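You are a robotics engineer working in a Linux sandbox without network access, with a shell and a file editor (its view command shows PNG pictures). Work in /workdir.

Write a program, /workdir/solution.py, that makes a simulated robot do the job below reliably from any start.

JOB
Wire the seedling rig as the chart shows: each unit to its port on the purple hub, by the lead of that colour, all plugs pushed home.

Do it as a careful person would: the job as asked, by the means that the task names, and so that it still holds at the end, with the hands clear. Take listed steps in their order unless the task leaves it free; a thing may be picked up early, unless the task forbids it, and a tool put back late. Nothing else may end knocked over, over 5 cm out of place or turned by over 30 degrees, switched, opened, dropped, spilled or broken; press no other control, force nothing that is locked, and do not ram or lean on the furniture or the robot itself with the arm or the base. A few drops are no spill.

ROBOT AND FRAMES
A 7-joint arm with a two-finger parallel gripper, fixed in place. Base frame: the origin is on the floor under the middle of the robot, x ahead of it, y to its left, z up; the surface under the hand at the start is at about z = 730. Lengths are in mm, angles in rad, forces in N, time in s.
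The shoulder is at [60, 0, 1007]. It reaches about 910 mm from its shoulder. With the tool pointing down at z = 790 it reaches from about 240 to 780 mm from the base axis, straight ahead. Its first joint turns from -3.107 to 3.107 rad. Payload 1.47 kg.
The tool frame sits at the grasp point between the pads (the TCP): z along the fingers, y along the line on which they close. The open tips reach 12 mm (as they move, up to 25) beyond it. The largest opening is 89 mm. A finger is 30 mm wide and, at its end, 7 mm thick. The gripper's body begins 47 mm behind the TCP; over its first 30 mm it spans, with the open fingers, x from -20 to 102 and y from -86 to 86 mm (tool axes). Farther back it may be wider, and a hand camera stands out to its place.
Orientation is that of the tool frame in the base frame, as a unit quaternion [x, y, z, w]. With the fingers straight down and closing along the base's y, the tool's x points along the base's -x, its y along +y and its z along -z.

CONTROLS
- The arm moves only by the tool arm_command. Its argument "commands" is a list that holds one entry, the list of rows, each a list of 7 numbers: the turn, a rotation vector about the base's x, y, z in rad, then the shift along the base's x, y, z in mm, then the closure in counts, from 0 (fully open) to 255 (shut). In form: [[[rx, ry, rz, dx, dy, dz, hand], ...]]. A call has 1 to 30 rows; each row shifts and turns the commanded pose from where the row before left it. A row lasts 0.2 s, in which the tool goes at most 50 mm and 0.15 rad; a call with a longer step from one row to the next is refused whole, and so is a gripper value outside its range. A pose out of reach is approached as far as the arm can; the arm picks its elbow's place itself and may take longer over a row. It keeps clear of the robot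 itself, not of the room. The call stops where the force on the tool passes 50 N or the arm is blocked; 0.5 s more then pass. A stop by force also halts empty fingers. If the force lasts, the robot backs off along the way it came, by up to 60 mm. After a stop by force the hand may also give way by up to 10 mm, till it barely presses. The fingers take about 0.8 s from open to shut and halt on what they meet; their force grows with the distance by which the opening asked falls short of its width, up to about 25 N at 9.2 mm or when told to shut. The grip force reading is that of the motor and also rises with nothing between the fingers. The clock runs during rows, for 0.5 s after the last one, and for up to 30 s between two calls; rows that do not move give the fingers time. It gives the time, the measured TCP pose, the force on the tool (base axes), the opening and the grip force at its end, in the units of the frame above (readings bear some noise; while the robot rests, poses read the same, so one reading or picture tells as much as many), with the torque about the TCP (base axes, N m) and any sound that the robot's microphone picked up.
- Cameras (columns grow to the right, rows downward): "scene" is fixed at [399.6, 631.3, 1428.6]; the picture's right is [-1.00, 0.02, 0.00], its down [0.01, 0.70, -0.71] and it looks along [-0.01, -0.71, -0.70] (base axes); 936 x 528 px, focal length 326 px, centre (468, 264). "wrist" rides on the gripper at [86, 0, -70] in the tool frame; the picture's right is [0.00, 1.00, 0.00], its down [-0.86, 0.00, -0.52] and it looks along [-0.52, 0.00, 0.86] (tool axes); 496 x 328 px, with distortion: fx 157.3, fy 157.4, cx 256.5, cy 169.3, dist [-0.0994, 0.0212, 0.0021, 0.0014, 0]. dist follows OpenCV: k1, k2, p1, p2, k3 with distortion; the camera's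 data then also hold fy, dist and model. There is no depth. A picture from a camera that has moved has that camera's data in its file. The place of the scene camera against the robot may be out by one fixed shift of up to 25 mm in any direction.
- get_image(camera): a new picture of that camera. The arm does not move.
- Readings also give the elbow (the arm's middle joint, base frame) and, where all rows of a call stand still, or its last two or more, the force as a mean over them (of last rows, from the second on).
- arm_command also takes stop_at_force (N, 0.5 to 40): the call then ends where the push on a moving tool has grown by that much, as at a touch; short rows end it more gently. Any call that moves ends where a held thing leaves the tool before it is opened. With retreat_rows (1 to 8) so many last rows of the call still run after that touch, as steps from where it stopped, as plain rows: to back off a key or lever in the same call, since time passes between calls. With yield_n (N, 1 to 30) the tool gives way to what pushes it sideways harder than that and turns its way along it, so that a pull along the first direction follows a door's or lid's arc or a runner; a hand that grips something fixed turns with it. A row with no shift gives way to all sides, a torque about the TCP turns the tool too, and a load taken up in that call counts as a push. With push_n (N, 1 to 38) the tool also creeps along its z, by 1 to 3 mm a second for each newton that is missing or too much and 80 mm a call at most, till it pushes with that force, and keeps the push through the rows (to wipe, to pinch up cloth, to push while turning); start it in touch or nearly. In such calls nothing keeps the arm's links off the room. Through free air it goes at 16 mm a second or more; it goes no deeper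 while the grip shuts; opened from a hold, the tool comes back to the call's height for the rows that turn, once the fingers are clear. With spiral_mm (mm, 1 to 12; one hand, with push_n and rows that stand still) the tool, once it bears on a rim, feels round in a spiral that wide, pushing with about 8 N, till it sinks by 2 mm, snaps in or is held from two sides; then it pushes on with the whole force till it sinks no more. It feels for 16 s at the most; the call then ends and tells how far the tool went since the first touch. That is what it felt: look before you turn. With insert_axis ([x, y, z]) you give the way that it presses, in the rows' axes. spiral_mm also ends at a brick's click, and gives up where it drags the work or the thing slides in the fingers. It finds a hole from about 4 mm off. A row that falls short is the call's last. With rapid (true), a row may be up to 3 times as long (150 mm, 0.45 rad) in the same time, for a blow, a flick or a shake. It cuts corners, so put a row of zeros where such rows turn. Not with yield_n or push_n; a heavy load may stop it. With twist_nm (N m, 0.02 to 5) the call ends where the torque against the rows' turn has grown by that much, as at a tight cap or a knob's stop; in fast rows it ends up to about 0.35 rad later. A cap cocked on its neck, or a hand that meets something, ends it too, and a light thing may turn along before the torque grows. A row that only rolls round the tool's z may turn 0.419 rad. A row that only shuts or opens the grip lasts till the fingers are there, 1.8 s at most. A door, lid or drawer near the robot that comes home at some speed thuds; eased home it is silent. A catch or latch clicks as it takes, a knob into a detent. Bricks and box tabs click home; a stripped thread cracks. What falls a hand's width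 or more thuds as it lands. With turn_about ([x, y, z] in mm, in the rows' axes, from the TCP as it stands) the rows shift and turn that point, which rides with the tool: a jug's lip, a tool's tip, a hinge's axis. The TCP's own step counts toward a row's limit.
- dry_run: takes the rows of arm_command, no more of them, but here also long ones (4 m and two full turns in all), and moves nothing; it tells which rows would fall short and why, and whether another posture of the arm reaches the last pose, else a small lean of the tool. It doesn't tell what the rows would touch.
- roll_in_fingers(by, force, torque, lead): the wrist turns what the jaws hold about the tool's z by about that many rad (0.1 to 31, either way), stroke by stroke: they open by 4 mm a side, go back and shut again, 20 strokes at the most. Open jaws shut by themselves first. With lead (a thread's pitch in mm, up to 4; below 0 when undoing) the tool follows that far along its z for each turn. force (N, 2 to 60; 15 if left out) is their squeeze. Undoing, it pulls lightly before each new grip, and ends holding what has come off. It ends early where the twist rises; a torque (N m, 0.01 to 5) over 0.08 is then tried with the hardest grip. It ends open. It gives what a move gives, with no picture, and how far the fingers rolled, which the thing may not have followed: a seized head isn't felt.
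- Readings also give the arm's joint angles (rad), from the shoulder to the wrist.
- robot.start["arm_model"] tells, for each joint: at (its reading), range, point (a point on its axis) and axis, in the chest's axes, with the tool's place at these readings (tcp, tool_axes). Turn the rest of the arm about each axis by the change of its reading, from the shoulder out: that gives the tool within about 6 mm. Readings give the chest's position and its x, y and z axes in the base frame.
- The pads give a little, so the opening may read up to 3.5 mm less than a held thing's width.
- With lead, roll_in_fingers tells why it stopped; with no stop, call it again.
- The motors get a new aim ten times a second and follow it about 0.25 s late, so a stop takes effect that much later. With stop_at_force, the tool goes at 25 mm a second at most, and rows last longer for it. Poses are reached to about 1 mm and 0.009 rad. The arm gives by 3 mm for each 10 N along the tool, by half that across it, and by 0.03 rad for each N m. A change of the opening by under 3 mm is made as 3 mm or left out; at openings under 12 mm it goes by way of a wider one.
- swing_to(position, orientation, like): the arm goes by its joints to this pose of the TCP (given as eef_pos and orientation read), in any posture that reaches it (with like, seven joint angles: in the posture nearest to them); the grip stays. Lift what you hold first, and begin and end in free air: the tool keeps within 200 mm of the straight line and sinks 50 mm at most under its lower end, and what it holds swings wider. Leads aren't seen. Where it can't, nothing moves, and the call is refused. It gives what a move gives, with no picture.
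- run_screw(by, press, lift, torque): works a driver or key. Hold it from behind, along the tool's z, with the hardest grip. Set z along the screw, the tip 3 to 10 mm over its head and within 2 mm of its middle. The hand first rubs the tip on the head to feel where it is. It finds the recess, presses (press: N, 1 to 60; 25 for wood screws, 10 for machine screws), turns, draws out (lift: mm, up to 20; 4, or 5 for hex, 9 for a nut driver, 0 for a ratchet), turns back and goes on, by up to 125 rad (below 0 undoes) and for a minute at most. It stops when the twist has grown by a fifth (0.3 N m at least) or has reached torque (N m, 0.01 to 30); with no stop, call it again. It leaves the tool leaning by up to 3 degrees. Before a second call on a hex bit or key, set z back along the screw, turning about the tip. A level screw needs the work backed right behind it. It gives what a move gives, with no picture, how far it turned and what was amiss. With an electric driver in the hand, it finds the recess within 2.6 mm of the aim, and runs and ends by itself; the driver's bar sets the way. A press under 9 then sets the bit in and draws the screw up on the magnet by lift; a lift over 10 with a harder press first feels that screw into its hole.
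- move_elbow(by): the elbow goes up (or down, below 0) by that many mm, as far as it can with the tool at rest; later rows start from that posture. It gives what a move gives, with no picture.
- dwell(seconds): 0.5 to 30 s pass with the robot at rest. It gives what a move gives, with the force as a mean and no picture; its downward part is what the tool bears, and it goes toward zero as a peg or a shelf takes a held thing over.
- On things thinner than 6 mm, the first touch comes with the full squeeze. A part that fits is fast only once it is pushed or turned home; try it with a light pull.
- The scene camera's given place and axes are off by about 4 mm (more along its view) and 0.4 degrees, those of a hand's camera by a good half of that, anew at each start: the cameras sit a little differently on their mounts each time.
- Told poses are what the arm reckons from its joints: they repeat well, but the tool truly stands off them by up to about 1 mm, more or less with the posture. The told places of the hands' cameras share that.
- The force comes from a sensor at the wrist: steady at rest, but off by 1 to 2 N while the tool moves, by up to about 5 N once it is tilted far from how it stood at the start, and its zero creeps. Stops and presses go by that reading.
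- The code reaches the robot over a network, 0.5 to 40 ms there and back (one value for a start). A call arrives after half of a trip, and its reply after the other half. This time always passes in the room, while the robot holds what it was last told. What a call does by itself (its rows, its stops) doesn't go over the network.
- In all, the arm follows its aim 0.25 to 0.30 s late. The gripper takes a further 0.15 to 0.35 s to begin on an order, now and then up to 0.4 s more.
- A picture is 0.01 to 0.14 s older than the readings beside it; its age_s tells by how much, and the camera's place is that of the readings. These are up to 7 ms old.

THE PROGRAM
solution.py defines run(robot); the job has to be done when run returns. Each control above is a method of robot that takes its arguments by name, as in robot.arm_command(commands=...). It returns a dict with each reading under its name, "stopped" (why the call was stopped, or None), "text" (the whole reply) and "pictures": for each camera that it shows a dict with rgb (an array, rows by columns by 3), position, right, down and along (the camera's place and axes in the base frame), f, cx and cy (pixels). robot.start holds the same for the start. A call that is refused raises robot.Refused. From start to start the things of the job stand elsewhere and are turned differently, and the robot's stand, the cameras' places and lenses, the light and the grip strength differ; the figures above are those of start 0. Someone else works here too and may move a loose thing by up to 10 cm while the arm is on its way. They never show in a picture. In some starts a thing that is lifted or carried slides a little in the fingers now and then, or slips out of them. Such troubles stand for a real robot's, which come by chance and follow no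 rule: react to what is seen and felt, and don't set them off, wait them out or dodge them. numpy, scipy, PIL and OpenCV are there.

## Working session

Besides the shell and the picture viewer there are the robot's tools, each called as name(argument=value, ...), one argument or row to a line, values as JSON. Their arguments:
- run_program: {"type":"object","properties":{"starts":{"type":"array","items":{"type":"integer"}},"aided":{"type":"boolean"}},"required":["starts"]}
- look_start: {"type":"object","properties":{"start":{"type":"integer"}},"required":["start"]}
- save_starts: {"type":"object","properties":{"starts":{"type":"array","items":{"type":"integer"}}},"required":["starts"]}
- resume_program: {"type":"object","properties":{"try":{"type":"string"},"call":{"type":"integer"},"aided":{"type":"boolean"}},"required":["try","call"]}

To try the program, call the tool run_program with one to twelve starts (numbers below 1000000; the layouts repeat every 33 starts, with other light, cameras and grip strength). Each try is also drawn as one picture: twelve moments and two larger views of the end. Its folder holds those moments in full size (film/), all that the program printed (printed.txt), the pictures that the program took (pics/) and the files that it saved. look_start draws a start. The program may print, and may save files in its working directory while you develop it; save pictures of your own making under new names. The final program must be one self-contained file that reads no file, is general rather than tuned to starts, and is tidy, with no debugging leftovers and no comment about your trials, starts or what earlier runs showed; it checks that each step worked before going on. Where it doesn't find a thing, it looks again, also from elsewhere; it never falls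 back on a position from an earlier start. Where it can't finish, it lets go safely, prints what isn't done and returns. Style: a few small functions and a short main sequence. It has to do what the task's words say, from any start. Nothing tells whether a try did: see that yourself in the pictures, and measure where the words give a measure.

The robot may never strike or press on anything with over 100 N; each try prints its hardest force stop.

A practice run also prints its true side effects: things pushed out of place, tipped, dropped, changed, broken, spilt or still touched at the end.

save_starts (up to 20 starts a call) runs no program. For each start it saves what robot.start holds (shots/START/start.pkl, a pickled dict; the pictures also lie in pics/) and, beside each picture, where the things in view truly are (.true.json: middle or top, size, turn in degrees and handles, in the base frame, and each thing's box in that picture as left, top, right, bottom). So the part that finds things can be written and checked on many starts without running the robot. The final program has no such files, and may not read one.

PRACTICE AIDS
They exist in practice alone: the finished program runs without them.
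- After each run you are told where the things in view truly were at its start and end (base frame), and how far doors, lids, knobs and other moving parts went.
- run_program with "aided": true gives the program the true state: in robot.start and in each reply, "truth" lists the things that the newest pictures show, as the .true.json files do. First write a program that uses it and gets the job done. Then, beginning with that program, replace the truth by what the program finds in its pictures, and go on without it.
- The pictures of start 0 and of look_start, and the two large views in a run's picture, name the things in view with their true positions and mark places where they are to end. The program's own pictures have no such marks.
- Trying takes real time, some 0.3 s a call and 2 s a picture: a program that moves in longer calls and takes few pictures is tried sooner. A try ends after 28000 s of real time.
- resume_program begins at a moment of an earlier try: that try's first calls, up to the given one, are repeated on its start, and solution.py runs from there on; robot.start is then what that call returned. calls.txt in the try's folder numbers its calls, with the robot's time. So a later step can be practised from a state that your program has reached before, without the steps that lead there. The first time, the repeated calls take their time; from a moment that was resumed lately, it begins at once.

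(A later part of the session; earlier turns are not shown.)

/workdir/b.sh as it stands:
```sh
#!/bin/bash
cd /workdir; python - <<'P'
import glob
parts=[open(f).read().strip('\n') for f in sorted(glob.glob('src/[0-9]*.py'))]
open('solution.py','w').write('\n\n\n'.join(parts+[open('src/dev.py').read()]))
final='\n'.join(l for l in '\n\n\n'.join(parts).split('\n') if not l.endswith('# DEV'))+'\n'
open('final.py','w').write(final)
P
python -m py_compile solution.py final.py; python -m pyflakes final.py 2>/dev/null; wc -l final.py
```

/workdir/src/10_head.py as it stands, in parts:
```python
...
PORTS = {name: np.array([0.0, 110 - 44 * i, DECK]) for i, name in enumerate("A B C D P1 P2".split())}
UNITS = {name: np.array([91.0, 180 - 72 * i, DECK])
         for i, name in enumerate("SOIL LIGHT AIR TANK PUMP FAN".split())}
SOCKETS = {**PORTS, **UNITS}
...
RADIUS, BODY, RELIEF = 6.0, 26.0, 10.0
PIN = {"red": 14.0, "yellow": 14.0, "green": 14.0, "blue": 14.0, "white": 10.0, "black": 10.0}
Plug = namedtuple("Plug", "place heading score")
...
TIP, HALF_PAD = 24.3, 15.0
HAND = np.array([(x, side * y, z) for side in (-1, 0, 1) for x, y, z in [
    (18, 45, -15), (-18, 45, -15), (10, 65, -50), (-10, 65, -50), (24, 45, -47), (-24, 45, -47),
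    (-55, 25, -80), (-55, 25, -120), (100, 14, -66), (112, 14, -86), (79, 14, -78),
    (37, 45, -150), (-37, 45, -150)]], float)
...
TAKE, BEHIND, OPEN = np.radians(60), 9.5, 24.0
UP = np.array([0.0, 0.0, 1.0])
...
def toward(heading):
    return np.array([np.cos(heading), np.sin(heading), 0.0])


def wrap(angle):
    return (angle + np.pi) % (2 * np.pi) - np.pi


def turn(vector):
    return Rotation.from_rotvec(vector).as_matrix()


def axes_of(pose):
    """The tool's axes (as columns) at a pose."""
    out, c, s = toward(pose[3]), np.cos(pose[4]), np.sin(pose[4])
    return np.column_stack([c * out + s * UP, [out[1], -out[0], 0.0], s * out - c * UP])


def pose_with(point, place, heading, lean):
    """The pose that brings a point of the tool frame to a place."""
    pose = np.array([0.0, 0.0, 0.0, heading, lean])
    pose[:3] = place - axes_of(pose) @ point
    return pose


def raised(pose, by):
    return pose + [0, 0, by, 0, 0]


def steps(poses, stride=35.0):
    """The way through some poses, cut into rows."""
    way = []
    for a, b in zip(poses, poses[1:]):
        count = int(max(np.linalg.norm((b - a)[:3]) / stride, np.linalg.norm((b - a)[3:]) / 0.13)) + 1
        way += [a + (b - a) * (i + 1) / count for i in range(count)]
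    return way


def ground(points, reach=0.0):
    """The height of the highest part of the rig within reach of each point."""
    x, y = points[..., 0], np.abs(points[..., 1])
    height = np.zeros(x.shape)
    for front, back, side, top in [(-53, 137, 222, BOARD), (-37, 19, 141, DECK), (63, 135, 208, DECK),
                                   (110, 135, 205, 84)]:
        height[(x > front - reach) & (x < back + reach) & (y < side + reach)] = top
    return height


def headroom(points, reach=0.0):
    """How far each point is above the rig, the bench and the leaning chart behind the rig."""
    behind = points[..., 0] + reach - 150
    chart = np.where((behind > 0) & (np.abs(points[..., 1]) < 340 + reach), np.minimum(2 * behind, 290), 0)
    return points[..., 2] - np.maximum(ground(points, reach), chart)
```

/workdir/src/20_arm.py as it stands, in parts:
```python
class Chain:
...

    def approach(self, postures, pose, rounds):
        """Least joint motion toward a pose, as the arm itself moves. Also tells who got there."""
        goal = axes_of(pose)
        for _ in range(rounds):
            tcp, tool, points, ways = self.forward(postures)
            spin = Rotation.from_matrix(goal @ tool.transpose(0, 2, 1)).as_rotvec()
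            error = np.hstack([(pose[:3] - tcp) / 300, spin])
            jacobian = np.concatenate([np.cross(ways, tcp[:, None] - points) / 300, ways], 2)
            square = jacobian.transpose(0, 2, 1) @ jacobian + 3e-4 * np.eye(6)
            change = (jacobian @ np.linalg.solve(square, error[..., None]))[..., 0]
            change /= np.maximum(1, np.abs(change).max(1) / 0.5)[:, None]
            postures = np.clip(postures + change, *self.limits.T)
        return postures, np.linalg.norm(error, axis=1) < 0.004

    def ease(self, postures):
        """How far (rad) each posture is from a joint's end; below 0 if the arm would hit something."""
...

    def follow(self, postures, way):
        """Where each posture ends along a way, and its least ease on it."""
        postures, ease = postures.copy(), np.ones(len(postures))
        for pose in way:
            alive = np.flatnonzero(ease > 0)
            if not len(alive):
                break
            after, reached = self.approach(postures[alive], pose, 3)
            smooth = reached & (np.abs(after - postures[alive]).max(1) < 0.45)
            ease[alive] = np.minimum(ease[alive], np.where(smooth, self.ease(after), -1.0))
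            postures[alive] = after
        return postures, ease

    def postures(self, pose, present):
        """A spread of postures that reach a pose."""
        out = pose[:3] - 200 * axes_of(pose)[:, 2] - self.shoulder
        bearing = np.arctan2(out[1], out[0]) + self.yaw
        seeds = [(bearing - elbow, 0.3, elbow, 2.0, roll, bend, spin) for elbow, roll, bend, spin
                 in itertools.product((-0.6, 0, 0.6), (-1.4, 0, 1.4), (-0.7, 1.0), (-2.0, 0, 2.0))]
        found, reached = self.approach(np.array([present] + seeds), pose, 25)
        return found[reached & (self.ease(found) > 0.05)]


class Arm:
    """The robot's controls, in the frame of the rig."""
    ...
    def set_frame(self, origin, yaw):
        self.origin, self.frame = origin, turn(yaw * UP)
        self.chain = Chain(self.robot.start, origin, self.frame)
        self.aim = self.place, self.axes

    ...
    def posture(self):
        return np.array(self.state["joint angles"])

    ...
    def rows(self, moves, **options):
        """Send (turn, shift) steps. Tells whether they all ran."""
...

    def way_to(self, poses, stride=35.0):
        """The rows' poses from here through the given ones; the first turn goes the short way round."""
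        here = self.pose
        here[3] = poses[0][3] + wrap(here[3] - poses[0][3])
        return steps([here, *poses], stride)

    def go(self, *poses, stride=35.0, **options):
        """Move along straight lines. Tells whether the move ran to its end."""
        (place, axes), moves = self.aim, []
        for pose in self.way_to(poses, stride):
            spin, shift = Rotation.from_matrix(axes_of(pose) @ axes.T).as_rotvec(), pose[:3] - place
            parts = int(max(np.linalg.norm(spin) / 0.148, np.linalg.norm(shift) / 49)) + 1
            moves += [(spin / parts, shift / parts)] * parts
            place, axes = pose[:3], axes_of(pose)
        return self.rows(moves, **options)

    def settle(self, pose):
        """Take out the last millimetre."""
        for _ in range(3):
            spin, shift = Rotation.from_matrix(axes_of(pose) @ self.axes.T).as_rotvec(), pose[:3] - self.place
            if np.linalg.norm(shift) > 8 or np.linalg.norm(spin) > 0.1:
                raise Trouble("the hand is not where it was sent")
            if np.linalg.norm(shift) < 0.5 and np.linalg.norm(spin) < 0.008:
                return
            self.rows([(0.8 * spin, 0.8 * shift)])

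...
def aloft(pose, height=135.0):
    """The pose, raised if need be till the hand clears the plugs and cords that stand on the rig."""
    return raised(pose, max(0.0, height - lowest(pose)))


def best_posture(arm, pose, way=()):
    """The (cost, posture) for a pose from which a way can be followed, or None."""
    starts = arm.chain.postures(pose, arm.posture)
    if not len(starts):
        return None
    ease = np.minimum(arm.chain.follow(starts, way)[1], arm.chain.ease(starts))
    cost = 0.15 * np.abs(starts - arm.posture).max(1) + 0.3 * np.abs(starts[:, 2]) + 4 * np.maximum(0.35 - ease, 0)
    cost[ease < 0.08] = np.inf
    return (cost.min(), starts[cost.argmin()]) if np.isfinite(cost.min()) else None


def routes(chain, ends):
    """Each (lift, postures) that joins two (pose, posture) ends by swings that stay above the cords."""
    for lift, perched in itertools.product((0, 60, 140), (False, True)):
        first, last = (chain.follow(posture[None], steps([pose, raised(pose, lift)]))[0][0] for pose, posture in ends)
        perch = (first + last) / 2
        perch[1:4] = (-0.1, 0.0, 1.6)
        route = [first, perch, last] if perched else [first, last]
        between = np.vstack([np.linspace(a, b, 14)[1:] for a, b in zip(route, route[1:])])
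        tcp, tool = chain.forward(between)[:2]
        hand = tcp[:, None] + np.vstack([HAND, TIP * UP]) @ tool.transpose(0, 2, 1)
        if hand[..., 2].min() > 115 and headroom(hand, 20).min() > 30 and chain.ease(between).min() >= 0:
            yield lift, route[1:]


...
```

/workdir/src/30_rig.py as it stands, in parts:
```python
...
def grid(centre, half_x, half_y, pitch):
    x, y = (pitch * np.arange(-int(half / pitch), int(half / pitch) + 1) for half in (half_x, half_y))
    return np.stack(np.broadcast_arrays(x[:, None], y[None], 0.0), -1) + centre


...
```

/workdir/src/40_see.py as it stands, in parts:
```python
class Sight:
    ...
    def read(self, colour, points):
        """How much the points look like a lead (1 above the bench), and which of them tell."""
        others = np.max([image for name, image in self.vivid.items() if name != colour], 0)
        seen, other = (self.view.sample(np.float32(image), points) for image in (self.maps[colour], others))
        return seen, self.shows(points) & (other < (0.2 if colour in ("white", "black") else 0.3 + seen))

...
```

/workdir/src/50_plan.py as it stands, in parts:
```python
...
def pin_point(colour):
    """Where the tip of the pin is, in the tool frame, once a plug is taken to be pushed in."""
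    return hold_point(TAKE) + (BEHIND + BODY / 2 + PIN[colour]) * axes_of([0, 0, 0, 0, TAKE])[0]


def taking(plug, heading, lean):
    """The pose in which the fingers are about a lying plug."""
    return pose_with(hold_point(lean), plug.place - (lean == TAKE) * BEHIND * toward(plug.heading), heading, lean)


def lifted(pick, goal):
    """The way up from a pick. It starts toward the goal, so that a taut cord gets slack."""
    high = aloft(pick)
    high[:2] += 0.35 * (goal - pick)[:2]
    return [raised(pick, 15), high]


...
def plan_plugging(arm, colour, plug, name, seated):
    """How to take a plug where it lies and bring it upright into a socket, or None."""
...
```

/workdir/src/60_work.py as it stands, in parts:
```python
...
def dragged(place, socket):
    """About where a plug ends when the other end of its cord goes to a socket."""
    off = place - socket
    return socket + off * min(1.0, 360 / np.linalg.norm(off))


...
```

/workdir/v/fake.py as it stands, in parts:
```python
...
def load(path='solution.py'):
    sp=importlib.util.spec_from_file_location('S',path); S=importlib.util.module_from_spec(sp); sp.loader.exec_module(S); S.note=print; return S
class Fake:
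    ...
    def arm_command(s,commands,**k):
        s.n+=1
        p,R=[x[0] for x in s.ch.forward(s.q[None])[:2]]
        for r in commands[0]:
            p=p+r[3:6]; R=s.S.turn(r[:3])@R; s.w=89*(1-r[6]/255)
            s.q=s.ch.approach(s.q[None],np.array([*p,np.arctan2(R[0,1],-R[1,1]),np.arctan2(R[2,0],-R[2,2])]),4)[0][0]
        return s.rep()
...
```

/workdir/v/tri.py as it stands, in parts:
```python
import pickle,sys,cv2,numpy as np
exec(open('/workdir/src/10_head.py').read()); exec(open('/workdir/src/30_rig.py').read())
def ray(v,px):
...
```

```bash
cd /workdir && for r in 011_start0 011_start1; do echo == $r; grep -v '^  #' runs/$r/log.txt | grep '^PLUG\|^hover\|^tap\|^push\|^EVENT\|^TROUBLE' | awk '/^push/{gsub(/[][,]/,""); printf "(%s|%s,%s,%s) ", $NF,$7,$8,$9; p=1; next} /^tap/{gsub(/[][,]/,""); printf "T[%s,%s:%s] ", $2,$3,$7; p=1; next} {if(p)print ""; p=0; print substr($0,1,110)}' | grep -v 'place was\|lie right' ; done | cut -c1-700
```

```text
== 011_start0
PLUG green B (-147.8,362.4,6 h2.92 s0.95) heading 2.29
hover true(-0.6,65.7,70.0 h2.29 tilt0) tip [-0.6, 66.3, 44.2]
T[0.0,0.0:-1.99] T[-1.2,1.4:-2.49] (11.5|-0.1,-0.1,-0.2) (10.9|0.2,-2.4,1.0) (10.5|-0.8,-1.3,1.6) (10.3|-0.6,-1.1,2.4) (9.1|-0.8,-0.6,4.0) (9.0|0.8,-1.0,3.8) (8.5|0.2,0.1,5.0) (5.9|1.0,1.2,3.0) (5.1|-0.8,-0.3,6.0) (4.9|-0.1,0.2,6.8) (4.2|-2.5,0.1,9.6) (4.1|-1.0,-1.1,9.6) (3.7|-1.7,-0.2,11.0) (3.4|-1.0,-0.1,12.4) (2.9|-1.5,-0.5,14.4) 
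EVENT #152 snap 
(-0.1|1.0,-0.2,8.2) 
PLUG green TANK (-148.9,257.4,6 h1.90 s0.96) heading 2.54
hover true(88.7,-37.1,69.0 h1.91 tilt6) tip [89.9, -37.2, 44.6]
T[0.0,0.0:-0.39] T[-1.5,1.0:-2.89] (11.1|-0.2,-0.6,0.6) (11.0|-0.8,-0.5,2.4) (10.2|-1.4,-0.4,4.0) (9.3|-0.9,-0.7,4.1) (9.1|-2.3,-0.1,6.8) (9.0|-0.7,-0.5,6.1) (8.9|-1.5,-0.5,8.1) (6.8|0.4,0.2,5.8) (6.7|0.6,-0.4,7.0) (6.6|-2.0,-0.1,11.6) (6.5|-2.1,-0.0,13.1) (6.4|-0.2,-0.4,12.0) (6.3|-1.3,-0.3,13.8) (5.7|-1.3,-0.2,15.3) (4.3|-0.3,-0.7,14.2) (3.8|0.0,-0.1,15.9) (3.5|-0.2,-0.5,16.7) 
EVENT #222 snap 
(-0.6|2.1,-0.4,11.6) 
PLUG white P1 (-88.7,-379.3,6 h2.99 s0.94) heading 3.44
hover true(0.8,-66.3,70.0 h-2.86 tilt1) tip [0.2, -67.4, 45.4]
T[0.0,0.0:-2.69] (7.3|-0.3,0.3,0.6) (6.8|-0.9,0.4,2.7) (6.0|-1.1,0.1,4.8) (5.5|-1.7,0.0,7.0) (4.4|-1.2,-0.3,7.2) (4.0|-1.6,0.2,8.6) (3.7|-0.7,0.0,9.8) (3.2|-1.2,0.7,12.2) (2.9|-2.1,1.0,13.4) (2.8|-1.9,-0.3,13.8) (2.3|-1.1,-0.7,15.8) 
EVENT #264 snap 
(-0.9|1.5,0.5,8.4) 
PLUG white FAN (-98.5,-336.6,6 h-1.96 s0.95) heading -2.54
hover true(91.1,-180.1,69.0 h1.42 tilt1) tip [91.2, -180.3, 45.1]
T[0.0,0.0:-3.09] (6.9|0.2,0.0,0.6) (6.9|-0.3,0.5,2.6) (6.5|-1.2,0.9,3.4) (6.2|-0.1,1.0,4.8) (5.5|-0.9,1.2,6.3) (5.4|-0.9,0.4,6.6) (4.0|-1.2,0.3,8.2) (3.5|-2.1,0.9,10.1) (3.5|-2.1,0.8,9.9) (3.5|-0.4,0.7,10.0) (3.4|-0.7,0.8,11.5) (2.9|-1.3,1.5,13.0) (2.9|-1.5,0.4,13.4) (2.6|-2.0,0.5,14.9) (2.5|-0.3,0.4,14.4) 
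EVENT #346 snap 
(-1.4|2.3,-1.1,9.1) 
PLUG blue D (-103.7,-440.0,6 h-3.12 s0.96) heading -2.84
hover true(0.7,-21.3,70.0 h-2.81 tilt1) tip [0.5, -22.1, 44.6]
T[0.0,0.0:-1.49] T[-1.7,-0.5:-1.79] T[-0.4,-1.8:-2.39] (11.6|-0.5,0.1,0.2) (11.1|-0.3,0.1,1.8) (10.5|0.0,-0.0,2.3) (9.5|-0.6,0.1,3.5) (8.9|-1.5,0.2,5.8) (6.4|0.6,-0.4,1.8) (5.7|-0.9,1.5,4.6) (5.6|-1.2,0.2,5.8) (5.2|-0.4,-0.3,7.0) (4.8|-0.3,-0.3,8.5) (4.2|-1.7,1.2,11.1) (4.0|-1.4,-0.0,11.8) (3.5|-1.6,0.1,13.3) (3.4|-1.3,1.6,14.2) 
EVENT #397 snap 
(0.8|1.9,-0.1,7.7) 
PLUG red C (-121.1,183.9,6 h-1.98 s0.97) heading -2.54
hover true(0.5,21.7,69.0 h-2.72 tilt1) tip [0.1, 21.6, 44.2]
T[0.0,0.0:-3.09] (10.9|0.2,-0.3,1.2) (10.6|-0.7,-0.1,3.1) (10.0|-1.2,-0.0,4.5) (8.6|-0.7,-0.3,2.3) (7.2|-1.0,0.2,3.3) (6.8|-0.2,0.8,4.6) (5.7|-0.6,0.5,5.0) (5.4|-1.7,0.7,8.7) (4.9|-2.2,0.6,11.0) (4.8|-1.4,0.7,11.0) (4.4|-2.0,-0.2,13.8) (4.5|-0.0,1.0,12.8) (4.1|-1.4,-0.4,16.1) 
EVENT #511 snap 
(0.3|2.2,0.5,7.9) 
EVENT #545 thud stopped in row 14: the held thing left the tool; the commanded pose is now the measured one
TROUBLE red the plug was lost or caught on the way
PLUG black P2 (-120.0,238.5,6 h-1.22 s0.96) heading -2.29
hover true(-1.1,-109.4,68.0 h-2.32 tilt2) tip [-0.7, -110.1, 44.5]
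T[0.0,0.0:-1.89] T[-1.2,-1.4:-1.99] T[0.6,-1.7:-1.99] T[1.8,-0.4:-2.29] (7.7|-0.3,0.5,1.1) (7.4|-0.5,1.1,2.8) (6.8|-0.9,0.8,4.8) (6.5|-1.9,0.2,5.5) (5.2|0.0,0.5,6.8) (4.7|-1.3,0.9,8.9) (4.2|-2.0,0.8,10.8) (4.0|-2.3,1.1,11.7) (3.9|-0.4,1.4,11.6) (3.5|-0.6,1.2,12.9) 
EVENT #676 snap 
(0.3|1.1,-0.5,8.5) 
PLUG black PUMP (-123.5,123.4,6 h1.13 s0.96) heading 2.54
hover true(91.9,-109.1,68.0 h-1.81 tilt1) tip [91.7, -108.7, 44.8]
T[0.0,0.0:-1.19] T[-1.5,1.0:-1.59] T[-1.6,-0.8:-1.09] T[-0.1,-1.8:-0.79] T[1.5,-1.0:-0.69] T[1.6,0.8:-0.59] T[0.1,1.8:-1.09] T[-2.9,2.0:-0.49] T[-3.5,0.3:-0.99] T[-3.2,-1.5:-1.19] T[-2.0,-2.9:-0.49] T[-0.3,-3.5:-0.49] T[1.5,-3.2:-0.29] T[2.9,-2.0:-0.39] T[3.5,-0.3:-0.49] T[3.2,1.5:-0.59] T[2.0,2.9:-0.59] T[0.3,3.5:-0.49] T[-1.5,3.2:-0.29] 
TROUBLE black the pin did not find the hole
== 011_start1
PLUG red C (-122.4,60.6,6 h-1.54 s0.98) heading -2.29
hover true(-0.7,20.2,70.0 h-2.41 tilt9) tip [0.2, 21.3, 44.7]
T[0.0,0.0:-0.33] T[-1.2,-1.4:-2.83] (11.2|0.8,-0.1,0.4) (11.1|0.6,-1.2,2.0) (10.9|-0.3,-0.9,3.6) (10.6|-1.1,-0.9,5.2) (10.2|-1.6,-0.8,6.6) (9.9|-1.2,-0.5,8.0) (9.4|-2.0,-0.6,9.8) (9.4|-0.0,-0.0,8.8) (9.4|-1.1,-0.3,10.8) (9.1|-1.4,-0.5,11.8) (8.6|-2.1,-0.5,13.4) (8.5|-0.7,-0.0,13.2) (7.9|-0.7,0.2,13.8) (7.5|-1.6,-0.0,15.8) (7.2|-0.8,0.2,17.0) (6.6|-0.2,0.6,17.2) (5.7|-0.6,0.6,18.0) (5.7|-0.1,0.7,18.2) 
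TROUBLE red the plug did not snap in
PLUG yellow A (-124.7,162.9,6 h1.09 s0.98) heading 2.29
hover true(-0.5,109.3,68.0 h2.88 tilt1) tip [0.1, 109.8, 43.9]
T[0.0,0.0:-0.43] T[-1.2,1.4:0.67] T[-1.8,-0.4:0.67] T[-0.6,-1.7:0.77] T[1.2,-1.4:-0.63] T[1.8,0.4:-2.63] (11.4|-0.0,-0.3,1.1) (11.4|-0.6,-0.6,2.8) (11.0|-1.2,-0.8,3.9) (10.4|-1.5,-0.8,5.1) (10.3|-0.5,-0.6,5.3) (9.5|0.5,-1.1,3.5) (6.8|-1.1,-0.8,5.5) (6.8|-0.5,-0.7,5.6) (6.0|-1.4,-0.9,8.0) (5.8|-1.7,-1.1,8.6) (5.5|-2.8,-0.6,10.1) (5.6|-0.7,-0.6,9.7) (5.4|-1.0,-0.8,11.0) (5.1|-2.2,-0.5,12.3) (5.0|-0.7,0.2,12.2) (4.8|-0.6,-0.8,13.3) (4.6|-1.7,-0.4,14.8) 
EVENT #183 snap 
(0.3|-0.0,0.4,10.1) 
TROUBLE yellow the plug doesn't lie where it did
PLUG green B (-124.5,322.1,6 h2.33 s0.96) heading 2.29
hover true(0.1,66.2,70.0 h2.48 tilt1) tip [0.0, 67.2, 45.1]
T[0.0,0.0:-3.83] (10.2|0.8,-0.2,0.6) (10.3|-0.1,-0.4,2.1) (9.7|-0.9,-0.6,3.7) (9.2|0.1,-0.5,4.6) (8.4|-1.9,-1.0,6.2) (6.2|1.2,0.0,2.5) (5.7|0.5,-0.0,4.1) (5.6|-1.2,-0.5,5.1) (5.3|-0.5,-0.4,6.3) (4.9|-1.0,-0.6,7.7) (4.5|-1.9,-0.9,9.4) (4.5|-1.9,-0.9,9.4) (4.4|-0.7,-0.5,9.1) (4.1|-0.9,-0.7,10.6) (3.6|-2.3,-0.3,12.7) (3.5|-0.3,-0.6,11.8) (3.3|-0.9,-0.8,13.4) (3.1|-2.4,-0.2,15.2) 
EVENT #264 snap 
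(-0.8|2.1,-0.3,9.5) 
PLUG green TANK (-131.1,257.4,6 h1.50 s0.96) heading 2.54
hover true(91.1,-36.5,71.0 h-0.32 tilt1) tip [91.9, -36.5, 44.5]
T[0.0,0.0:-4.13] (9.9|-0.1,0.1,1.5) (9.1|-0.8,-0.0,3.1) (8.8|-1.1,-0.0,3.7) (8.2|-1.9,0.6,5.6) (8.0|-0.1,-0.4,4.3) (7.3|-1.0,-0.4,6.4) (4.8|0.9,-0.4,3.4) (4.5|-0.4,-0.3,5.4) (4.3|-1.8,0.3,7.0) (4.0|-2.0,-0.3,8.2) (3.6|-0.8,-0.4,8.9) (3.3|-1.5,-0.4,10.2) (3.2|-1.7,-0.6,10.6) (2.9|-0.7,-0.6,11.8) (2.7|-1.1,-0.6,12.7) (2.1|-2.1,-0.9,14.0) (1.9|-1.9,-0.8,13.8) (1.9|-0.6,-0.5,13.6) (1.7|-1.1,-0.6,14.9) 
EVENT #335 snap 
(-2.5|0.6,-0.6,11.7) 
TROUBLE white the plug doesn't lie where it did
PLUG blue D (-120.9,-362.1,6 h1.61 s0.97) heading 2.29
hover true(-0.1,-20.1,72.0 h2.34 tilt7) tip [0.5, -21.0, 45.5]
T[0.0,0.0:-3.03] (11.0|-0.3,-0.2,0.3) (11.1|-0.7,0.0,2.5) (11.1|-2.2,0.3,4.7) (9.2|-1.1,0.7,2.6) (8.9|-0.9,0.3,3.8) (8.5|-1.2,-0.2,5.4) (8.1|-0.9,0.2,7.0) (7.8|-0.3,0.6,7.8) (7.7|-1.3,0.2,8.9) (5.2|0.7,-0.6,6.0) (5.0|-0.7,-1.2,8.6) (5.0|0.2,-1.0,9.7) (5.0|-0.6,-1.1,11.4) (4.8|-1.7,-0.9,12.5) (4.3|-1.0,-1.2,13.8) (4.0|-1.2,-1.3,14.9) (3.6|-1.5,-1.2,16.1) (2.4|-0.7,-0.8,16.2) (2.1|-0.9,-1.1,17.3) 
EVENT #414 snap 
(-2.4|1.6,-1.0,12.6) 
PLUG black P2 (-152.0,428.8,6 h1.90 s0.94) heading 2.29
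hover true(-0.3,-112.0,68.0 h2.37 tilt0) tip [-1.1, -110.7, 44.0]
T[0.0,0.0:-0.63] T[-1.2,1.4:-2.33] (7.7|1.0,-0.0,1.0) (7.7|-0.3,0.0,2.8) (7.4|-0.8,0.1,3.5) (6.4|-1.3,-0.1,4.8) (6.3|-0.3,0.2,5.4) (6.1|-1.0,0.1,6.7) (5.0|-1.0,0.2,7.2) (4.7|-2.1,0.3,8.9) (4.6|-2.1,0.3,9.1) (4.5|-1.2,0.5,9.7) (4.1|-0.9,0.1,11.2) (3.6|-1.4,-0.1,13.0) (3.5|-1.8,-0.1,13.6) (3.1|-1.3,0.1,14.8) 
EVENT #543 snap 
(-0.5|0.9,-0.4,10.1) 
PLUG red C (-121.1,157.9,6 h1.59 s0.98) heading 2.29
hover true(0.7,24.5,92.0 h2.69 tilt16) tip [4.0, 21.9, 62.5]
TROUBLE red the hand is not where it was sent
TROUBLE yellow no loose plug was found
TROUBLE white the plug doesn't lie where it did
PLUG blue AIR (-142.8,-179.2,6 h-1.22 s0.96) heading -2.54
hover true(91.3,34.2,67.0 h1.76 tilt5) tip [91.4, 35.3, 45.5]
T[0.0,0.0:1.97] T[-1.5,-1.0:-0.13] T[0.1,-1.8:2.67] T[1.6,-0.8:2.57] T[1.5,1.0:2.87] T[-0.1,1.8:2.87] T[-1.6,0.8:1.77] T[-2.9,-2.0:2.87] T[-1.5,-3.2:2.77] T[0.3,-3.5:2.87] T[2.0,-2.9:2.87] T[3.2,-1.5:2.97] T[3.5,0.3:2.77] T[2.9,2.0:2.87] T[1.5,3.2:2.87] T[-0.3,3.5:2.77] T[-2.0,2.9:2.87] T[-3.2,1.5:2.77] T[-3.5,-0.3:2.87] 
TROUBLE blue the pin did not find the hole
PLUG black PUMP (-121.2,117.1,6 h1.68 s0.95) heading 2.54
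hover true(92.4,-108.6,67.0 h0.80 tilt1) tip [92.0, -108.3, 45.0]
T[0.0,0.0:0.77] T[-1.5,1.0:0.17] T[-1.6,-0.8:-0.43] T[-0.1,-1.8:0.17] T[1.5,-1.0:0.17] T[1.6,0.8:0.67] T[0.1,1.8:0.37] T[-2.9,2.0:0.07] T[-3.5,0.3:0.57] T[-3.2,-1.5:0.17] T[-2.0,-2.9:-0.03] T[-0.3,-3.5:0.07] T[1.5,-3.2:0.57] T[2.9,-2.0:0.97] T[3.5,-0.3:0.57] T[3.2,1.5:0.67] T[2.0,2.9:0.87] T[0.3,3.5:0.67] T[-1.5,3.2:0.67] 
TROUBLE black the pin did not find the hole
```

```bash
cd /workdir
cat > v/t10.py <<'E'
import sys,time; sys.path.insert(0,'v')
from fake import *
S=load(); hubs=pickle.load(open('v/hubs.pkl','rb'))
sh=[]
for st in range(33):
    arm=S.Arm(Fake(S,st)); arm.set_frame(hubs[st][0]-[0,0,40],hubs[st][1]); sh.append(arm.chain.shoulder[:2].round().astype(int).tolist())
print(list(enumerate(sh)))
for st in map(int,sys.argv[1:]):
    arm=S.Arm(Fake(S,st)); arm.set_frame(hubs[st][0]-[0,0,40],hubs[st][1]); t=time.time()
    print(st,arm.chain.shoulder.round(), arm.chain.limits.round(2).tolist())
    for h in (-2.3,-1.9,-1.57,-1.2,-0.8,0.8,1.2,1.57,1.9,2.3):
        row=''
        for y in range(360,-361,-60):
            p=S.Plug(np.array([-125.,y,6]),h,1); pick=S.taking(p,h,S.TAKE)
            st_=arm.chain.postures(S.aloft(pick),arm.posture)
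            e=arm.chain.follow(st_,S.steps([S.aloft(pick),pick]))[1] if len(st_) else np.array([0])
            row+=' .' if e.max()<=0.1 else (' P' if S.plan_plugging(arm,'red',p,'C',{}) else ' o')
        print(f'{h:5.2f}',row)
    print(round(time.time()-t))
E
python v/t10.py 0 1
```

```text
[(0, [-389, 6]), (1, [-556, -92]), (2, [-460, -84]), (3, [-510, 14]), (4, [-457, 84]), (5, [-456, 12]), (6, [-558, -89]), (7, [-462, 63]), (8, [-461, 33]), (9, [-563, -16]), (10, [-396, 16]), (11, [-460, 79]), (12, [-458, 15]), (13, [-458, 9]), (14, [-392, 168]), (15, [-458, -36]), (16, [-458, -31]), (17, [-392, -32]), (18, [-392, 68]), (19, [-509, -37]), (20, [-455, 28]), (21, [-457, 63]), (22, [-556, 58]), (23, [-396, 64]), (24, [-510, 65]), (25, [-392, 120]), (26, [-461, -34]), (27, [-461, 17]), (28, [-457, 114]), (29, [-502, 82]), (30, [-503, -31]), (31, [-458, -36]), (32, [-396, 60])]
0 [-389.    6.  277.] [[-3.05, 3.05], [-1.0, 1.7], [-1.6, 1.6], [0.55, 3.0], [-3.05, 3.05], [-1.66, 3.11], [-3.05, 3.05]]
-2.30  o o o o . . . . . . . . P
-1.90  o o o o P P . . . . . . P
-1.57  P P o o P o P P o o o P P
-1.20  P P P P o o o o o . . . o
-0.80  P P P P o o o . . . . . o
 0.80  . . . . . . o o o o P P P
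 1.20  o . . . o o o o o P P P P
 1.57  P P o o o o o o o o o o o
 1.90  P . . . . . . o o o o o o
 2.30  P . . . . . . . . o o o .
18
1 [-556.  -92.  277.] [[-3.05, 3.05], [-1.0, 1.7], [-1.6, 1.6], [0.55, 3.0], [-3.05, 3.05], [-1.66, 3.11], [-3.05, 3.05]]
-2.30  . . . . . . . . . . . . P
-1.90  . . . . P P . . . . . . P
-1.57  . . . P P P P P P P P P P
-1.20  . . P P P P P P P P P P P
-0.80  P P P P P P P P P P P P P
 0.80  P P P P P P P P P P P P P
 1.20  P P P P P P P P P P P P P
 1.57  P P P P P P P P P P P P P
 1.90  P . . . . . . P P P P P .
 2.30  P . . . . . . . . P P . .
26
```

```bash
cd /workdir && cat > v/t11.py <<'E'
import sys,time; sys.path.insert(0,'v')
from fake import *
np.set_printoptions(precision=2,suppress=True,linewidth=200)
S=load(); hubs=pickle.load(open('v/hubs.pkl','rb'))
st=0; arm=S.Arm(Fake(S,st)); arm.set_frame(hubs[st][0]-[0,0,40],hubs[st][1]); ch=arm.chain
def uniq(q): return q[np.unique((q/0.5).round(),axis=0,return_index=True)[1]]
for name in ('C','AIR'):
  for h in (2.0,2.29,2.54,2.84,3.44,3.74,4.0,4.3):
    home=S.pose_with(S.pin_point('red'),S.SOCKETS[name]-14*S.UP,h,S.TAKE-np.pi/2)
    q=ch.postures(home,arm.posture); e=ch.ease(q) if len(q) else []
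    print(name,h,len(q), [np.round(x,1).tolist() for x in q[np.argsort(-np.array(e))[:2]]] if len(q) else '')
p=S.Plug(np.array([-125.,120,6]),1.57,1); pick=S.taking(p,1.57,S.TAKE)
q=ch.postures(S.aloft(pick),arm.posture); q,e=ch.follow(q,S.steps([S.aloft(pick),pick])); q=uniq(q[e>0.1])
home=S.pose_with(S.pin_point('red'),S.SOCKETS['C']-14*S.UP,2.29,S.TAKE-np.pi/2); via=S.aloft(np.array([-90,22,0,2.29,0]))
way=S.steps([pick,*S.lifted(pick,via),via,S.aloft(home),home])
for q0 in q[:8]:
    qq=q0[None]
    for i,w in enumerate(way):
        a,e=ch.follow(qq,[w])
        if e[0]<=0.1: break
        qq=a
    print(q0,'->',i,len(way),w,a[0],e)
E
python v/t11.py
```

```text
C 2.0 33 [[0.4, 0.5, 0.1, 2.2, 2.3, -0.8, 2.4], [0.4, 0.5, 0.1, 2.2, 2.3, -0.8, 2.4]]
C 2.29 31 [[0.9, 0.4, -0.4, 2.3, 2.4, -0.5, 2.1], [0.9, 0.4, -0.4, 2.3, 2.3, -0.5, 2.1]]
C 2.54 29 [[1.2, 0.3, -0.7, 2.5, 2.2, -0.3, 2.1], [1.1, 0.3, -0.6, 2.5, 2.0, -0.4, 2.2]]
C 2.84 32 [[-1.2, -0.1, 1.1, 2.7, -1.9, 0.0, -1.0], [-1.1, -0.1, 1.0, 2.7, -1.9, 0.1, -1.0]]
C 3.44 33 [[1.0, -0.1, -0.9, 2.7, 2.1, 0.0, 0.9], [0.9, -0.1, -0.8, 2.7, 2.1, 0.0, 0.9]]
C 3.74 30 [[-1.3, 0.3, 0.8, 2.6, -2.1, -0.3, -2.1], [-1.1, 0.2, 0.6, 2.6, -1.9, -0.3, -2.3]]
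C 4.0 32 [[-1.1, 0.4, 0.6, 2.4, -2.4, -0.5, -2.0], [-0.9, 0.3, 0.5, 2.4, -2.3, -0.5, -2.1]]
C 4.3 34 [[-0.4, 0.4, -0.1, 2.2, -2.2, -0.8, -2.4], [-0.4, 0.4, -0.1, 2.2, -2.2, -0.8, -2.4]]
AIR 2.0 0 
AIR 2.29 31 [[0.3, 0.6, 0.1, 2.0, 2.2, -0.7, 2.1], [0.3, 0.6, 0.1, 2.0, 2.2, -0.7, 2.1]]
AIR 2.54 28 [[0.5, 0.4, -0.1, 2.1, 2.2, -0.5, 1.9], [0.4, 0.4, 0.0, 2.1, 2.1, -0.5, 2.0]]
AIR 2.84 33 [[0.6, 0.3, -0.3, 2.3, 2.0, -0.3, 1.8], [0.6, 0.3, -0.3, 2.3, 2.0, -0.3, 1.8]]
AIR 3.44 42 [[-0.7, 0.3, 0.8, 2.3, 2.2, -0.2, 0.7], [-0.7, 0.3, 0.8, 2.3, 2.2, -0.2, 0.7]]
AIR 3.74 31 [[-0.6, 0.4, 0.3, 2.2, -2.2, -0.4, -1.7], [-0.6, 0.4, 0.3, 2.2, -2.2, -0.4, -1.7]]
AIR 4.0 30 [[-0.2, 0.5, -0.1, 2.1, -2.1, -0.7, -2.1], [-0.3, 0.5, -0.1, 2.0, -2.1, -0.6, -2.0]]
AIR 4.3 0 
[-1.07  0.38  0.68  2.71  1.01  0.89 -2.88] -> 12 23 [-94.55  32.1  159.47   2.15   0.21] [-1.   -0.63  0.88  2.62  0.66  1.22 -2.69] [-1.]
[-1.15  0.4   0.75  2.72  0.98  0.86 -2.85] -> 12 23 [-94.55  32.1  159.47   2.15   0.21] [-1.08 -0.69  0.94  2.61  0.72  1.27 -2.74] [-1.]
[-0.79  0.87  0.2   2.36 -2.22 -0.88  0.04] -> 12 23 [-94.55  32.1  159.47   2.15   0.21] [-0.35  0.14  0.26  2.17 -2.98 -0.97  0.84] [0.08]
[-0.97  0.92  0.38  2.33 -2.38 -0.79  0.2 ] -> 12 23 [-94.55  32.1  159.47   2.15   0.21] [-0.57  0.15  0.49  2.17 -3.02 -0.97  0.88] [0.04]
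[-1.09  0.97  0.51  2.3  -2.53 -0.73  0.35] -> 11 23 [-96.83  37.15 159.55   2.07   0.31] [-0.77  0.21  0.66  2.15 -2.98 -1.    0.9 ] [0.07]
[-0.29  0.87 -0.27  2.41 -1.92 -1.19 -0.21] -> 13 23 [-92.28  27.05 159.38   2.22   0.1 ] [ 0.32  0.09 -0.39  2.2  -3.   -0.93  0.8 ] [0.06]
[-0.43  0.85 -0.14  2.4  -1.99 -1.1  -0.16] -> 13 23 [-92.28  27.05 159.38   2.22   0.1 ] [ 0.13  0.09 -0.19  2.2  -3.02 -0.93  0.82] [0.04]
[ 0.04  0.98 -0.55  2.43 -1.77 -1.44 -0.3 ] -> 14 23 [-90.    22.   159.3    2.29   0.  ] [ 1.09  0.08 -1.13  2.24 -3.05 -0.87  0.79] [0.01]
```

```bash
cd /workdir && cp -r src src_v1 && python - <<'E'
import re
p='src/10_head.py'; s=open(p).read()
old=s[s.index('def steps('):s.index('def ground(')]
new='''def frame_of(pose):
    return pose[:3], axes_of(pose)


def steps(start, poses, stride=35.0):
    """The way from a (place, axes) through some poses, cut into rows. Each turn goes the short way."""
    way = [start]
    for pose in poses:
        place, axes = way[-1]
        shift, spin = pose[:3] - place, Rotation.from_matrix(axes_of(pose) @ axes.T).as_rotvec()
        count = int(max(np.linalg.norm(shift) / stride, np.linalg.norm(spin) / 0.14)) + 1
        way += [(place + share * shift, turn(share * spin) @ axes) for share in np.arange(1, count + 1) / count]
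    return way[1:]


'''
s=s.replace(old,new); open(p,'w').write(s)

p='src/20_arm.py'; s=open(p).read()
s=s.replace('''    def approach(self, postures, pose, rounds):
        """Least joint motion toward a pose, as the arm itself moves. Also tells who got there."""
        goal = axes_of(pose)
''','''    def approach(self, postures, place, goal, rounds):
        """Least joint motion toward a place and axes, as the arm itself moves. Also tells who got there."""
''').replace("error = np.hstack([(pose[:3] - tcp) / 300, spin])","error = np.hstack([(place - tcp) / 300, spin])")
s=s.replace('''    def follow(self, postures, way):
        """Where each posture ends along a way, and its least ease on it."""
        postures, ease = postures.copy(), np.ones(len(postures))
        for pose in way:
            alive = np.flatnonzero(ease > 0)
            if not len(alive):
                break
            after, reached = self.approach(postures[alive], pose, 3)
''','''    def follow(self, postures, way):
        """Where each posture at a way's first pose ends along it, and its least ease on it."""
        postures, ease = postures.copy(), np.ones(len(postures))
        for place, axes in steps(frame_of(way[0]), way[1:]):
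            alive = np.flatnonzero(ease > 0)
            if not len(alive):
                break
            after, reached = self.approach(postures[alive], place, axes, 3)
''')
s=s.replace('''        found, reached = self.approach(np.array([present] + seeds), pose, 25)
        return found[reached & (self.ease(found) > 0.05)]''','''        found, reached = self.approach(np.array([present] + seeds), *frame_of(pose), 25)
        found = found[reached & (self.ease(found) > 0.05)]
        return found[np.unique(np.round(found[:, [2, 4, 6]] / (0.3, 2, 2)), axis=0, return_index=True)[1]]''')
old=s[s.index('    def way_to('):s.index('    def settle(')]
new='''    def go(self, *poses, stride=35.0, **options):
        """Move along straight lines. Tells whether the move ran to its end."""
        way = [self.aim, *steps(self.aim, poses, stride)]
        return self.rows([(Rotation.from_matrix(b[1] @ a[1].T).as_rotvec(), b[0] - a[0])
                          for a, b in zip(way, way[1:])], **options)

'''
s=s.replace(old,new)
old=s[s.index('def best_posture('):s.index('def routes(')]
new='''def best_posture(arm, pose):
    """The best (cost, posture) for a pose, or None."""
    found = arm.chain.postures(pose, arm.posture)
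    if not len(found):
        return None
    cost = 0.15 * np.abs(found - arm.posture).max(1) + strain(found, arm.chain.ease(found))
    return (cost.min(), found[cost.argmin()]) if np.isfinite(cost.min()) else None


'''
s=s.replace(old,'''def strain(postures, ease):
    """The cost of postures that have the elbow aside or come near a joint's end."""
    return np.where(ease > 0.08, 0.3 * np.abs(postures[:, 2]) + 4 * np.maximum(0.35 - ease, 0), np.inf)


'''+new)
s=s.replace("chain.follow(posture[None], steps([pose, raised(pose, lift)]))","chain.follow(posture[None], [pose, raised(pose, lift)])")
open(p,'w').write(s)
p='v/fake.py'; s=open(p).read()
s=s.replace("s.ch.approach(s.q[None],np.array([*p,np.arctan2(R[0,1],-R[1,1]),np.arctan2(R[2,0],-R[2,2])]),4)","s.ch.approach(s.q[None],p,R,4)"); open(p,'w').write(s)
E
cat > src/50_plan.py <<'E'
# The posture above the pick; the way to the place where the plug is taken anew, if it has to be.
Plan = namedtuple("Plan", "plug posture pick goal way")


def hold_point(lean):
    """The middle of the line along which the pads hold a plug that was taken from the bench."""
    ahead, _, up = axes_of([0, 0, 0, 0, lean])
    corner, above = np.array([-np.copysign(HALF_PAD, lean), 0, TIP]), RADIUS - 1.3
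    along = np.clip(above / np.tan(2 * lean + 1e-6), -HALF_PAD, HALF_PAD)
    return corner + above * up + along * ahead


def pin_point(colour):
    """Where the tip of the pin is, in the tool frame, once a plug is taken to be pushed in."""
    return hold_point(TAKE) + (BEHIND + BODY / 2 + PIN[colour]) * axes_of([0, 0, 0, 0, TAKE])[0]


def taking(plug, lean):
    """The pose in which the fingers are about a lying plug."""
    return pose_with(hold_point(lean), plug.place - (lean == TAKE) * BEHIND * toward(plug.heading), plug.heading, lean)


def leaning(plug, lean):
    """The poses in which the fingers stay about a lying plug while the hand leans over its cord."""
    return [raised(taking(plug, step), 1.0) for step in np.linspace(lean, TAKE, 9)]


def lifted(pick, goal):
    """The way up from a pick. It starts toward the goal, so that a taut cord gets slack."""
    high = aloft(pick)
    high[:2] += 0.35 * (goal - pick)[:2]
    return [raised(pick, 15), high]


def has_room(plug):
    """Whether the hand can lean over a plug's cord where it lies."""
    pick = taking(plug, TAKE)
    pads = pick[:3] + grid([0, 0, 0], 25, 20, 5) @ turn(plug.heading * UP).T
    return not ground(pads, 3).any() and headroom(pick[:3] + HAND @ axes_of(pick).T, 4).min() > 8


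def plugging_ways(colour, pick, name, seated):
    """Each (cost, poses) way from a pick to a socket. Cords are brought in from the front."""
    socket = SOCKETS[name]
    side = socket[1] if name in PORTS else np.clip(1.7 * socket[1], -230, 230) * (abs(socket[1]) > 50)
    for skew, sign in itertools.product((0.3, 0.45, 0.6) if name in UNITS else (0.3, 0.6, 0.85), (-1, 1)):
        home = pose_with(pin_point(colour), socket - PIN[colour] * UP, np.pi + sign * skew, TAKE - np.pi / 2)
        camera = home[:3] + 120 * toward(home[3])
        crowd = sum(np.linalg.norm((SOCKETS[other] - camera)[:2]) < 25 for other in seated)
        for extra, (front, lean) in enumerate(((-90, 0), (-90, home[4]), (-10, 0))):
            via = aloft(np.array([front, side, 0, home[3], lean]))
            cost = crowd + 0.3 * abs(wrap(home[3] - pick[3])) + 0.25 * extra
            yield cost, [pick, *lifted(pick, via), via, aloft(home), home]


def best_way(chain, postures, ease, ways):
    """The cheapest of some (cost, poses) ways from any of some postures: (posture's number, poses) or None."""
    least, best, alive = np.inf, None, np.flatnonzero(ease > 0.08)
    for extra, way in sorted(ways, key=lambda entry: entry[0]):
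        if not len(alive) or extra + 0.3 > least:
            break
        cost = extra + strain(postures[alive], np.minimum(ease[alive], chain.follow(postures[alive], way)[1]))
        if cost.min() < least:
            least, best = cost.min(), (alive[cost.argmin()], way)
    return best


def plan_direct(arm, plug, ways):
    """How to take a plug where it lies so that one of its ways can be followed, or None."""
    pick = taking(plug, TAKE)
    if not has_room(plug):
        return None
    starts = arm.chain.postures(aloft(pick), arm.posture)
    best = best_way(arm.chain, *arm.chain.follow(starts, [aloft(pick), pick]), ways(pick))
    return best and Plan(plug, starts[best[0]], pick, None, None)


def free_places(sight, plug, name, anchor):
    """Places on the bench to lay a plug for its socket, best first. Anchor is where its cord is fast."""
    points = grid([-130, 0, 2], 90, 440, 5)
    mess = cv2.blur(np.where(sight.shows(points), sight.view.sample(sight.clutter, points), 0.1), (17, 11))
    points, mess = points[8:-7:2, 8:-8:2].reshape(-1, 3) + (RADIUS - 2) * UP, mess[8:-7:2, 8:-8:2].ravel()
    trail = (plug.place if anchor is None else anchor) - points
    length = np.linalg.norm(trail, axis=1)
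    cost = 40 * mess + np.linalg.norm(points - plug.place, axis=1) / 300 + np.abs(points[:, 0] + 130) / 80
    cost[(np.linalg.norm(points - SOCKETS[name], axis=1) > 380) | (length > 300) & (anchor is not None)] = np.inf
    places = []
    for stretch, heading in itertools.product(range(-400, 400, 80), (-1.9, -1.57, -1.2, -0.8, 0.8, 1.2, 1.57, 1.9)):
        costs = np.where(np.abs(points[:, 1] - stretch - 35) < 40, cost + trail @ toward(heading) / (length + 30), np.inf)
        places.append((costs.min(), Plug(points[costs.argmin()], heading, 1.0)))
    return [place for cost, place in sorted(places, key=lambda entry: entry[0]) if np.isfinite(cost) and has_room(place)]


def plan_staged(arm, plug, goals, ways):
    """How to take a plug from above and take it anew at one of the goals, or None."""
    chain, picks = arm.chain, []
    for lean in (0.0, 0.35, -0.35, 0.7):
        pick = taking(plug, lean)
        starts = chain.postures(aloft(pick), arm.posture)
        postures, ease = chain.follow(starts, [aloft(pick), pick])
        if (ease > 0.1).any():
            picks.append((pick, starts[ease > 0.1], postures[ease > 0.1]))
    for goal, (pick, starts, postures) in itertools.product(goals, picks[:2]):
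        down, short = taking(goal, pick[4]), wrap(goal.heading - plug.heading)
        back = aloft(down) - [*70 * toward(goal.heading), 0, 0]
        for by in (short, short - 2 * np.pi * np.sign(short))[:1 + (abs(short) > 2.2)]:
            low, high = lifted(pick, back)
            way = [pick, low, high, np.r_[(high + back)[:3] / 2, pick[3] + by / 2, pick[4]], back, raised(down, 14)]
            ends, ease = chain.follow(postures, way + leaning(goal, pick[4]))
            best = best_way(chain, ends, ease, ways(taking(goal, TAKE)))
            if best:
                return Plan(plug, starts[best[0]], pick, goal, way)
    return None
E
cat > v/t9.py <<'E'
import sys,time,json; sys.path.insert(0,'v')
from fake import *
S=load(); hubs=pickle.load(open('v/hubs.pkl','rb'))
class V:
    def sample(s,im,p): return np.zeros(p.shape[:2])
class Si:
    view=V(); clutter=None
    def shows(s,p): return np.ones(p.shape[:2],bool)
rng=np.random.default_rng(0)
for st in map(int,sys.argv[1:]):
    arm=S.Arm(Fake(S,st)); arm.set_frame(hubs[st][0]-[0,0,40],hubs[st][1])
    T=json.load(open(f'shots/{st}/pics/000_scene.true.json'))['things']
    out=[];t=time.time()
    for col,unit,port in S.CHART:
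        P=[]
        for x in T:
            if x['name']==col+' plug':
                h=np.radians(x['yaw']+90)-arm.chain.yaw
                if np.cos(h)>0: h+=np.pi
                P.append(S.Plug(((np.array(x['centre'])-arm.origin)@arm.frame)*[1,1,0]+[0,0,6],S.wrap(h),1))
        for p,name,anchor in zip(P,(port,unit),(None,S.SOCKETS[port])):
            if anchor is not None:
                pl=S.dragged(p.place,anchor)*[1,1,0]+[0,0,6]
                p=S.Plug(pl,S.wrap(np.sign(pl[1])*rng.uniform(1.2,3.3)),1)
            ways=lambda pick:S.plugging_ways(col,pick,name,{})
            if S.plan_direct(arm,p,ways): out.append('D'); continue
            goals=S.free_places(Si(),p,name,anchor)
            plan=S.plan_staged(arm,p,goals,ways)
            out.append(f'{[g is plan.goal for g in goals].index(True)}'+('' if plan.pick[4]==0 else f':{plan.pick[4]}') if plan else 'FAIL '+col+str(p.place.round())+str(round(p.heading,2)))
    print(st,arm.chain.shoulder.round()[:2],*out,'t',round(time.time()-t),flush=True)
E
./b.sh; export OMP_NUM_THREADS=1; (python v/t9.py $(seq 0 2 32) > /tmp/a.txt &  python v/t9.py $(seq 1 2 32) > /tmp/b.txt; wait); cat /tmp/a.txt /tmp/b.txt
```

```text
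858 final.py
0 [-389.    6.] 3 2 3:0.35 1:0.35 D 1 D D 60:0.35 1:0.35 t 7
2 [-460.  -84.] D 2 0 1 10 D 13:0.35 2 21:-0.35 1 t 7
4 [-457.   84.] 6 1 0:0.35 D 14 1 8 D 11 1 t 5
6 [-558.  -89.] 0 D 0 1 4:-0.35 1 9:-0.35 D 8:-0.35 1 t 3
8 [-461.   33.] 2 2 0 D D 1 D D 33:0.35 1 t 4
10 [-396.   16.] 1 2:0.35 1:0.35 1:0.35 D 1 11 1 11 1:0.35 t 6
12 [-458.   15.] 1 2 7 1 D D D D 9 1 t 4
14 [-392.  168.] 2:0.35 D 1 1 D 1:0.35 8 1 24 1:0.35 t 6
16 [-458.  -31.] 2:0.35 2 2 1 4 1 11 D 13 1 t 9
18 [-392.   68.] 1:0.35 3:0.35 1 D 4 1 9 D D 1:0.35 t 5
20 [-455.   28.] 2 2 1:0.35 D 5 1 10 D 11 1 t 5
22 [-556.   58.] 2 2 13 1 0 2 3 D 1 D t 3
24 [-510.   65.] 1 2 6 D 3 D D 1 6 1 t 2
26 [-461.  -34.] 3 3 0 D 6 2 6 2 4:0.35 1 t 4
28 [-457.  114.] 3 2 3 1 D 2 13 1 4 1 t 5
30 [-503.  -31.] 4 3 2:0.35 1 6 1 10 2 4:0.35 1 t 4
32 [-396.   60.] 3:0.35 3:0.35 7 1 2 1 27 D D 1:0.35 t 6
1 [-556.  -92.] 0 2 1 D 1 D 4 D 3 1 t 2
3 [-510.   14.] 0 2 4 1 D D 2:-0.35 1 30 1 t 4
5 [-456.   12.] 4 2 5 1 6 1 D D D 1 t 3
7 [-462.   63.] D D 20 1 6 1 8 2 4 1 t 5
9 [-563.  -16.] 1 D 11 1 7 1 11:-0.35 1 8:-0.35 1 t 4
11 [-460.   79.] 3 3 1 1 D D 9 2 33 1 t 4
13 [-458.    9.] 0 2 5 1 D D 13 1 D 1 t 3
15 [-458.  -36.] D 2 0 1 D D 8 1 11 1 t 5
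17 [-392.  -32.] 0 2:0.35 0:0.35 1:0.35 7 2 D D 6 1:0.35 t 4
19 [-509.  -37.] 0:0.35 2 0 D 9 1 D D 8:0.35 1 t 3
21 [-457.   63.] 3 3 10 1 D D D D 4 1 t 4
23 [-396.   64.] 1 2:0.35 0 1:0.35 0 2:0.35 14 2 1 1:0.35 t 5
25 [-392.  120.] 0:0.35 2:0.35 8 1 6 D 12 1 D 1:0.35 t 6
27 [-461.   17.] D 3 4:0.35 D D D 8 2 D 1 t 3
29 [-502.   82.] 0 3 3 1 2 1 D 1 2 1 t 3
31 [-458.  -36.] 0 2 3 1 D D 15 2 8:0.35 1 t 4
```

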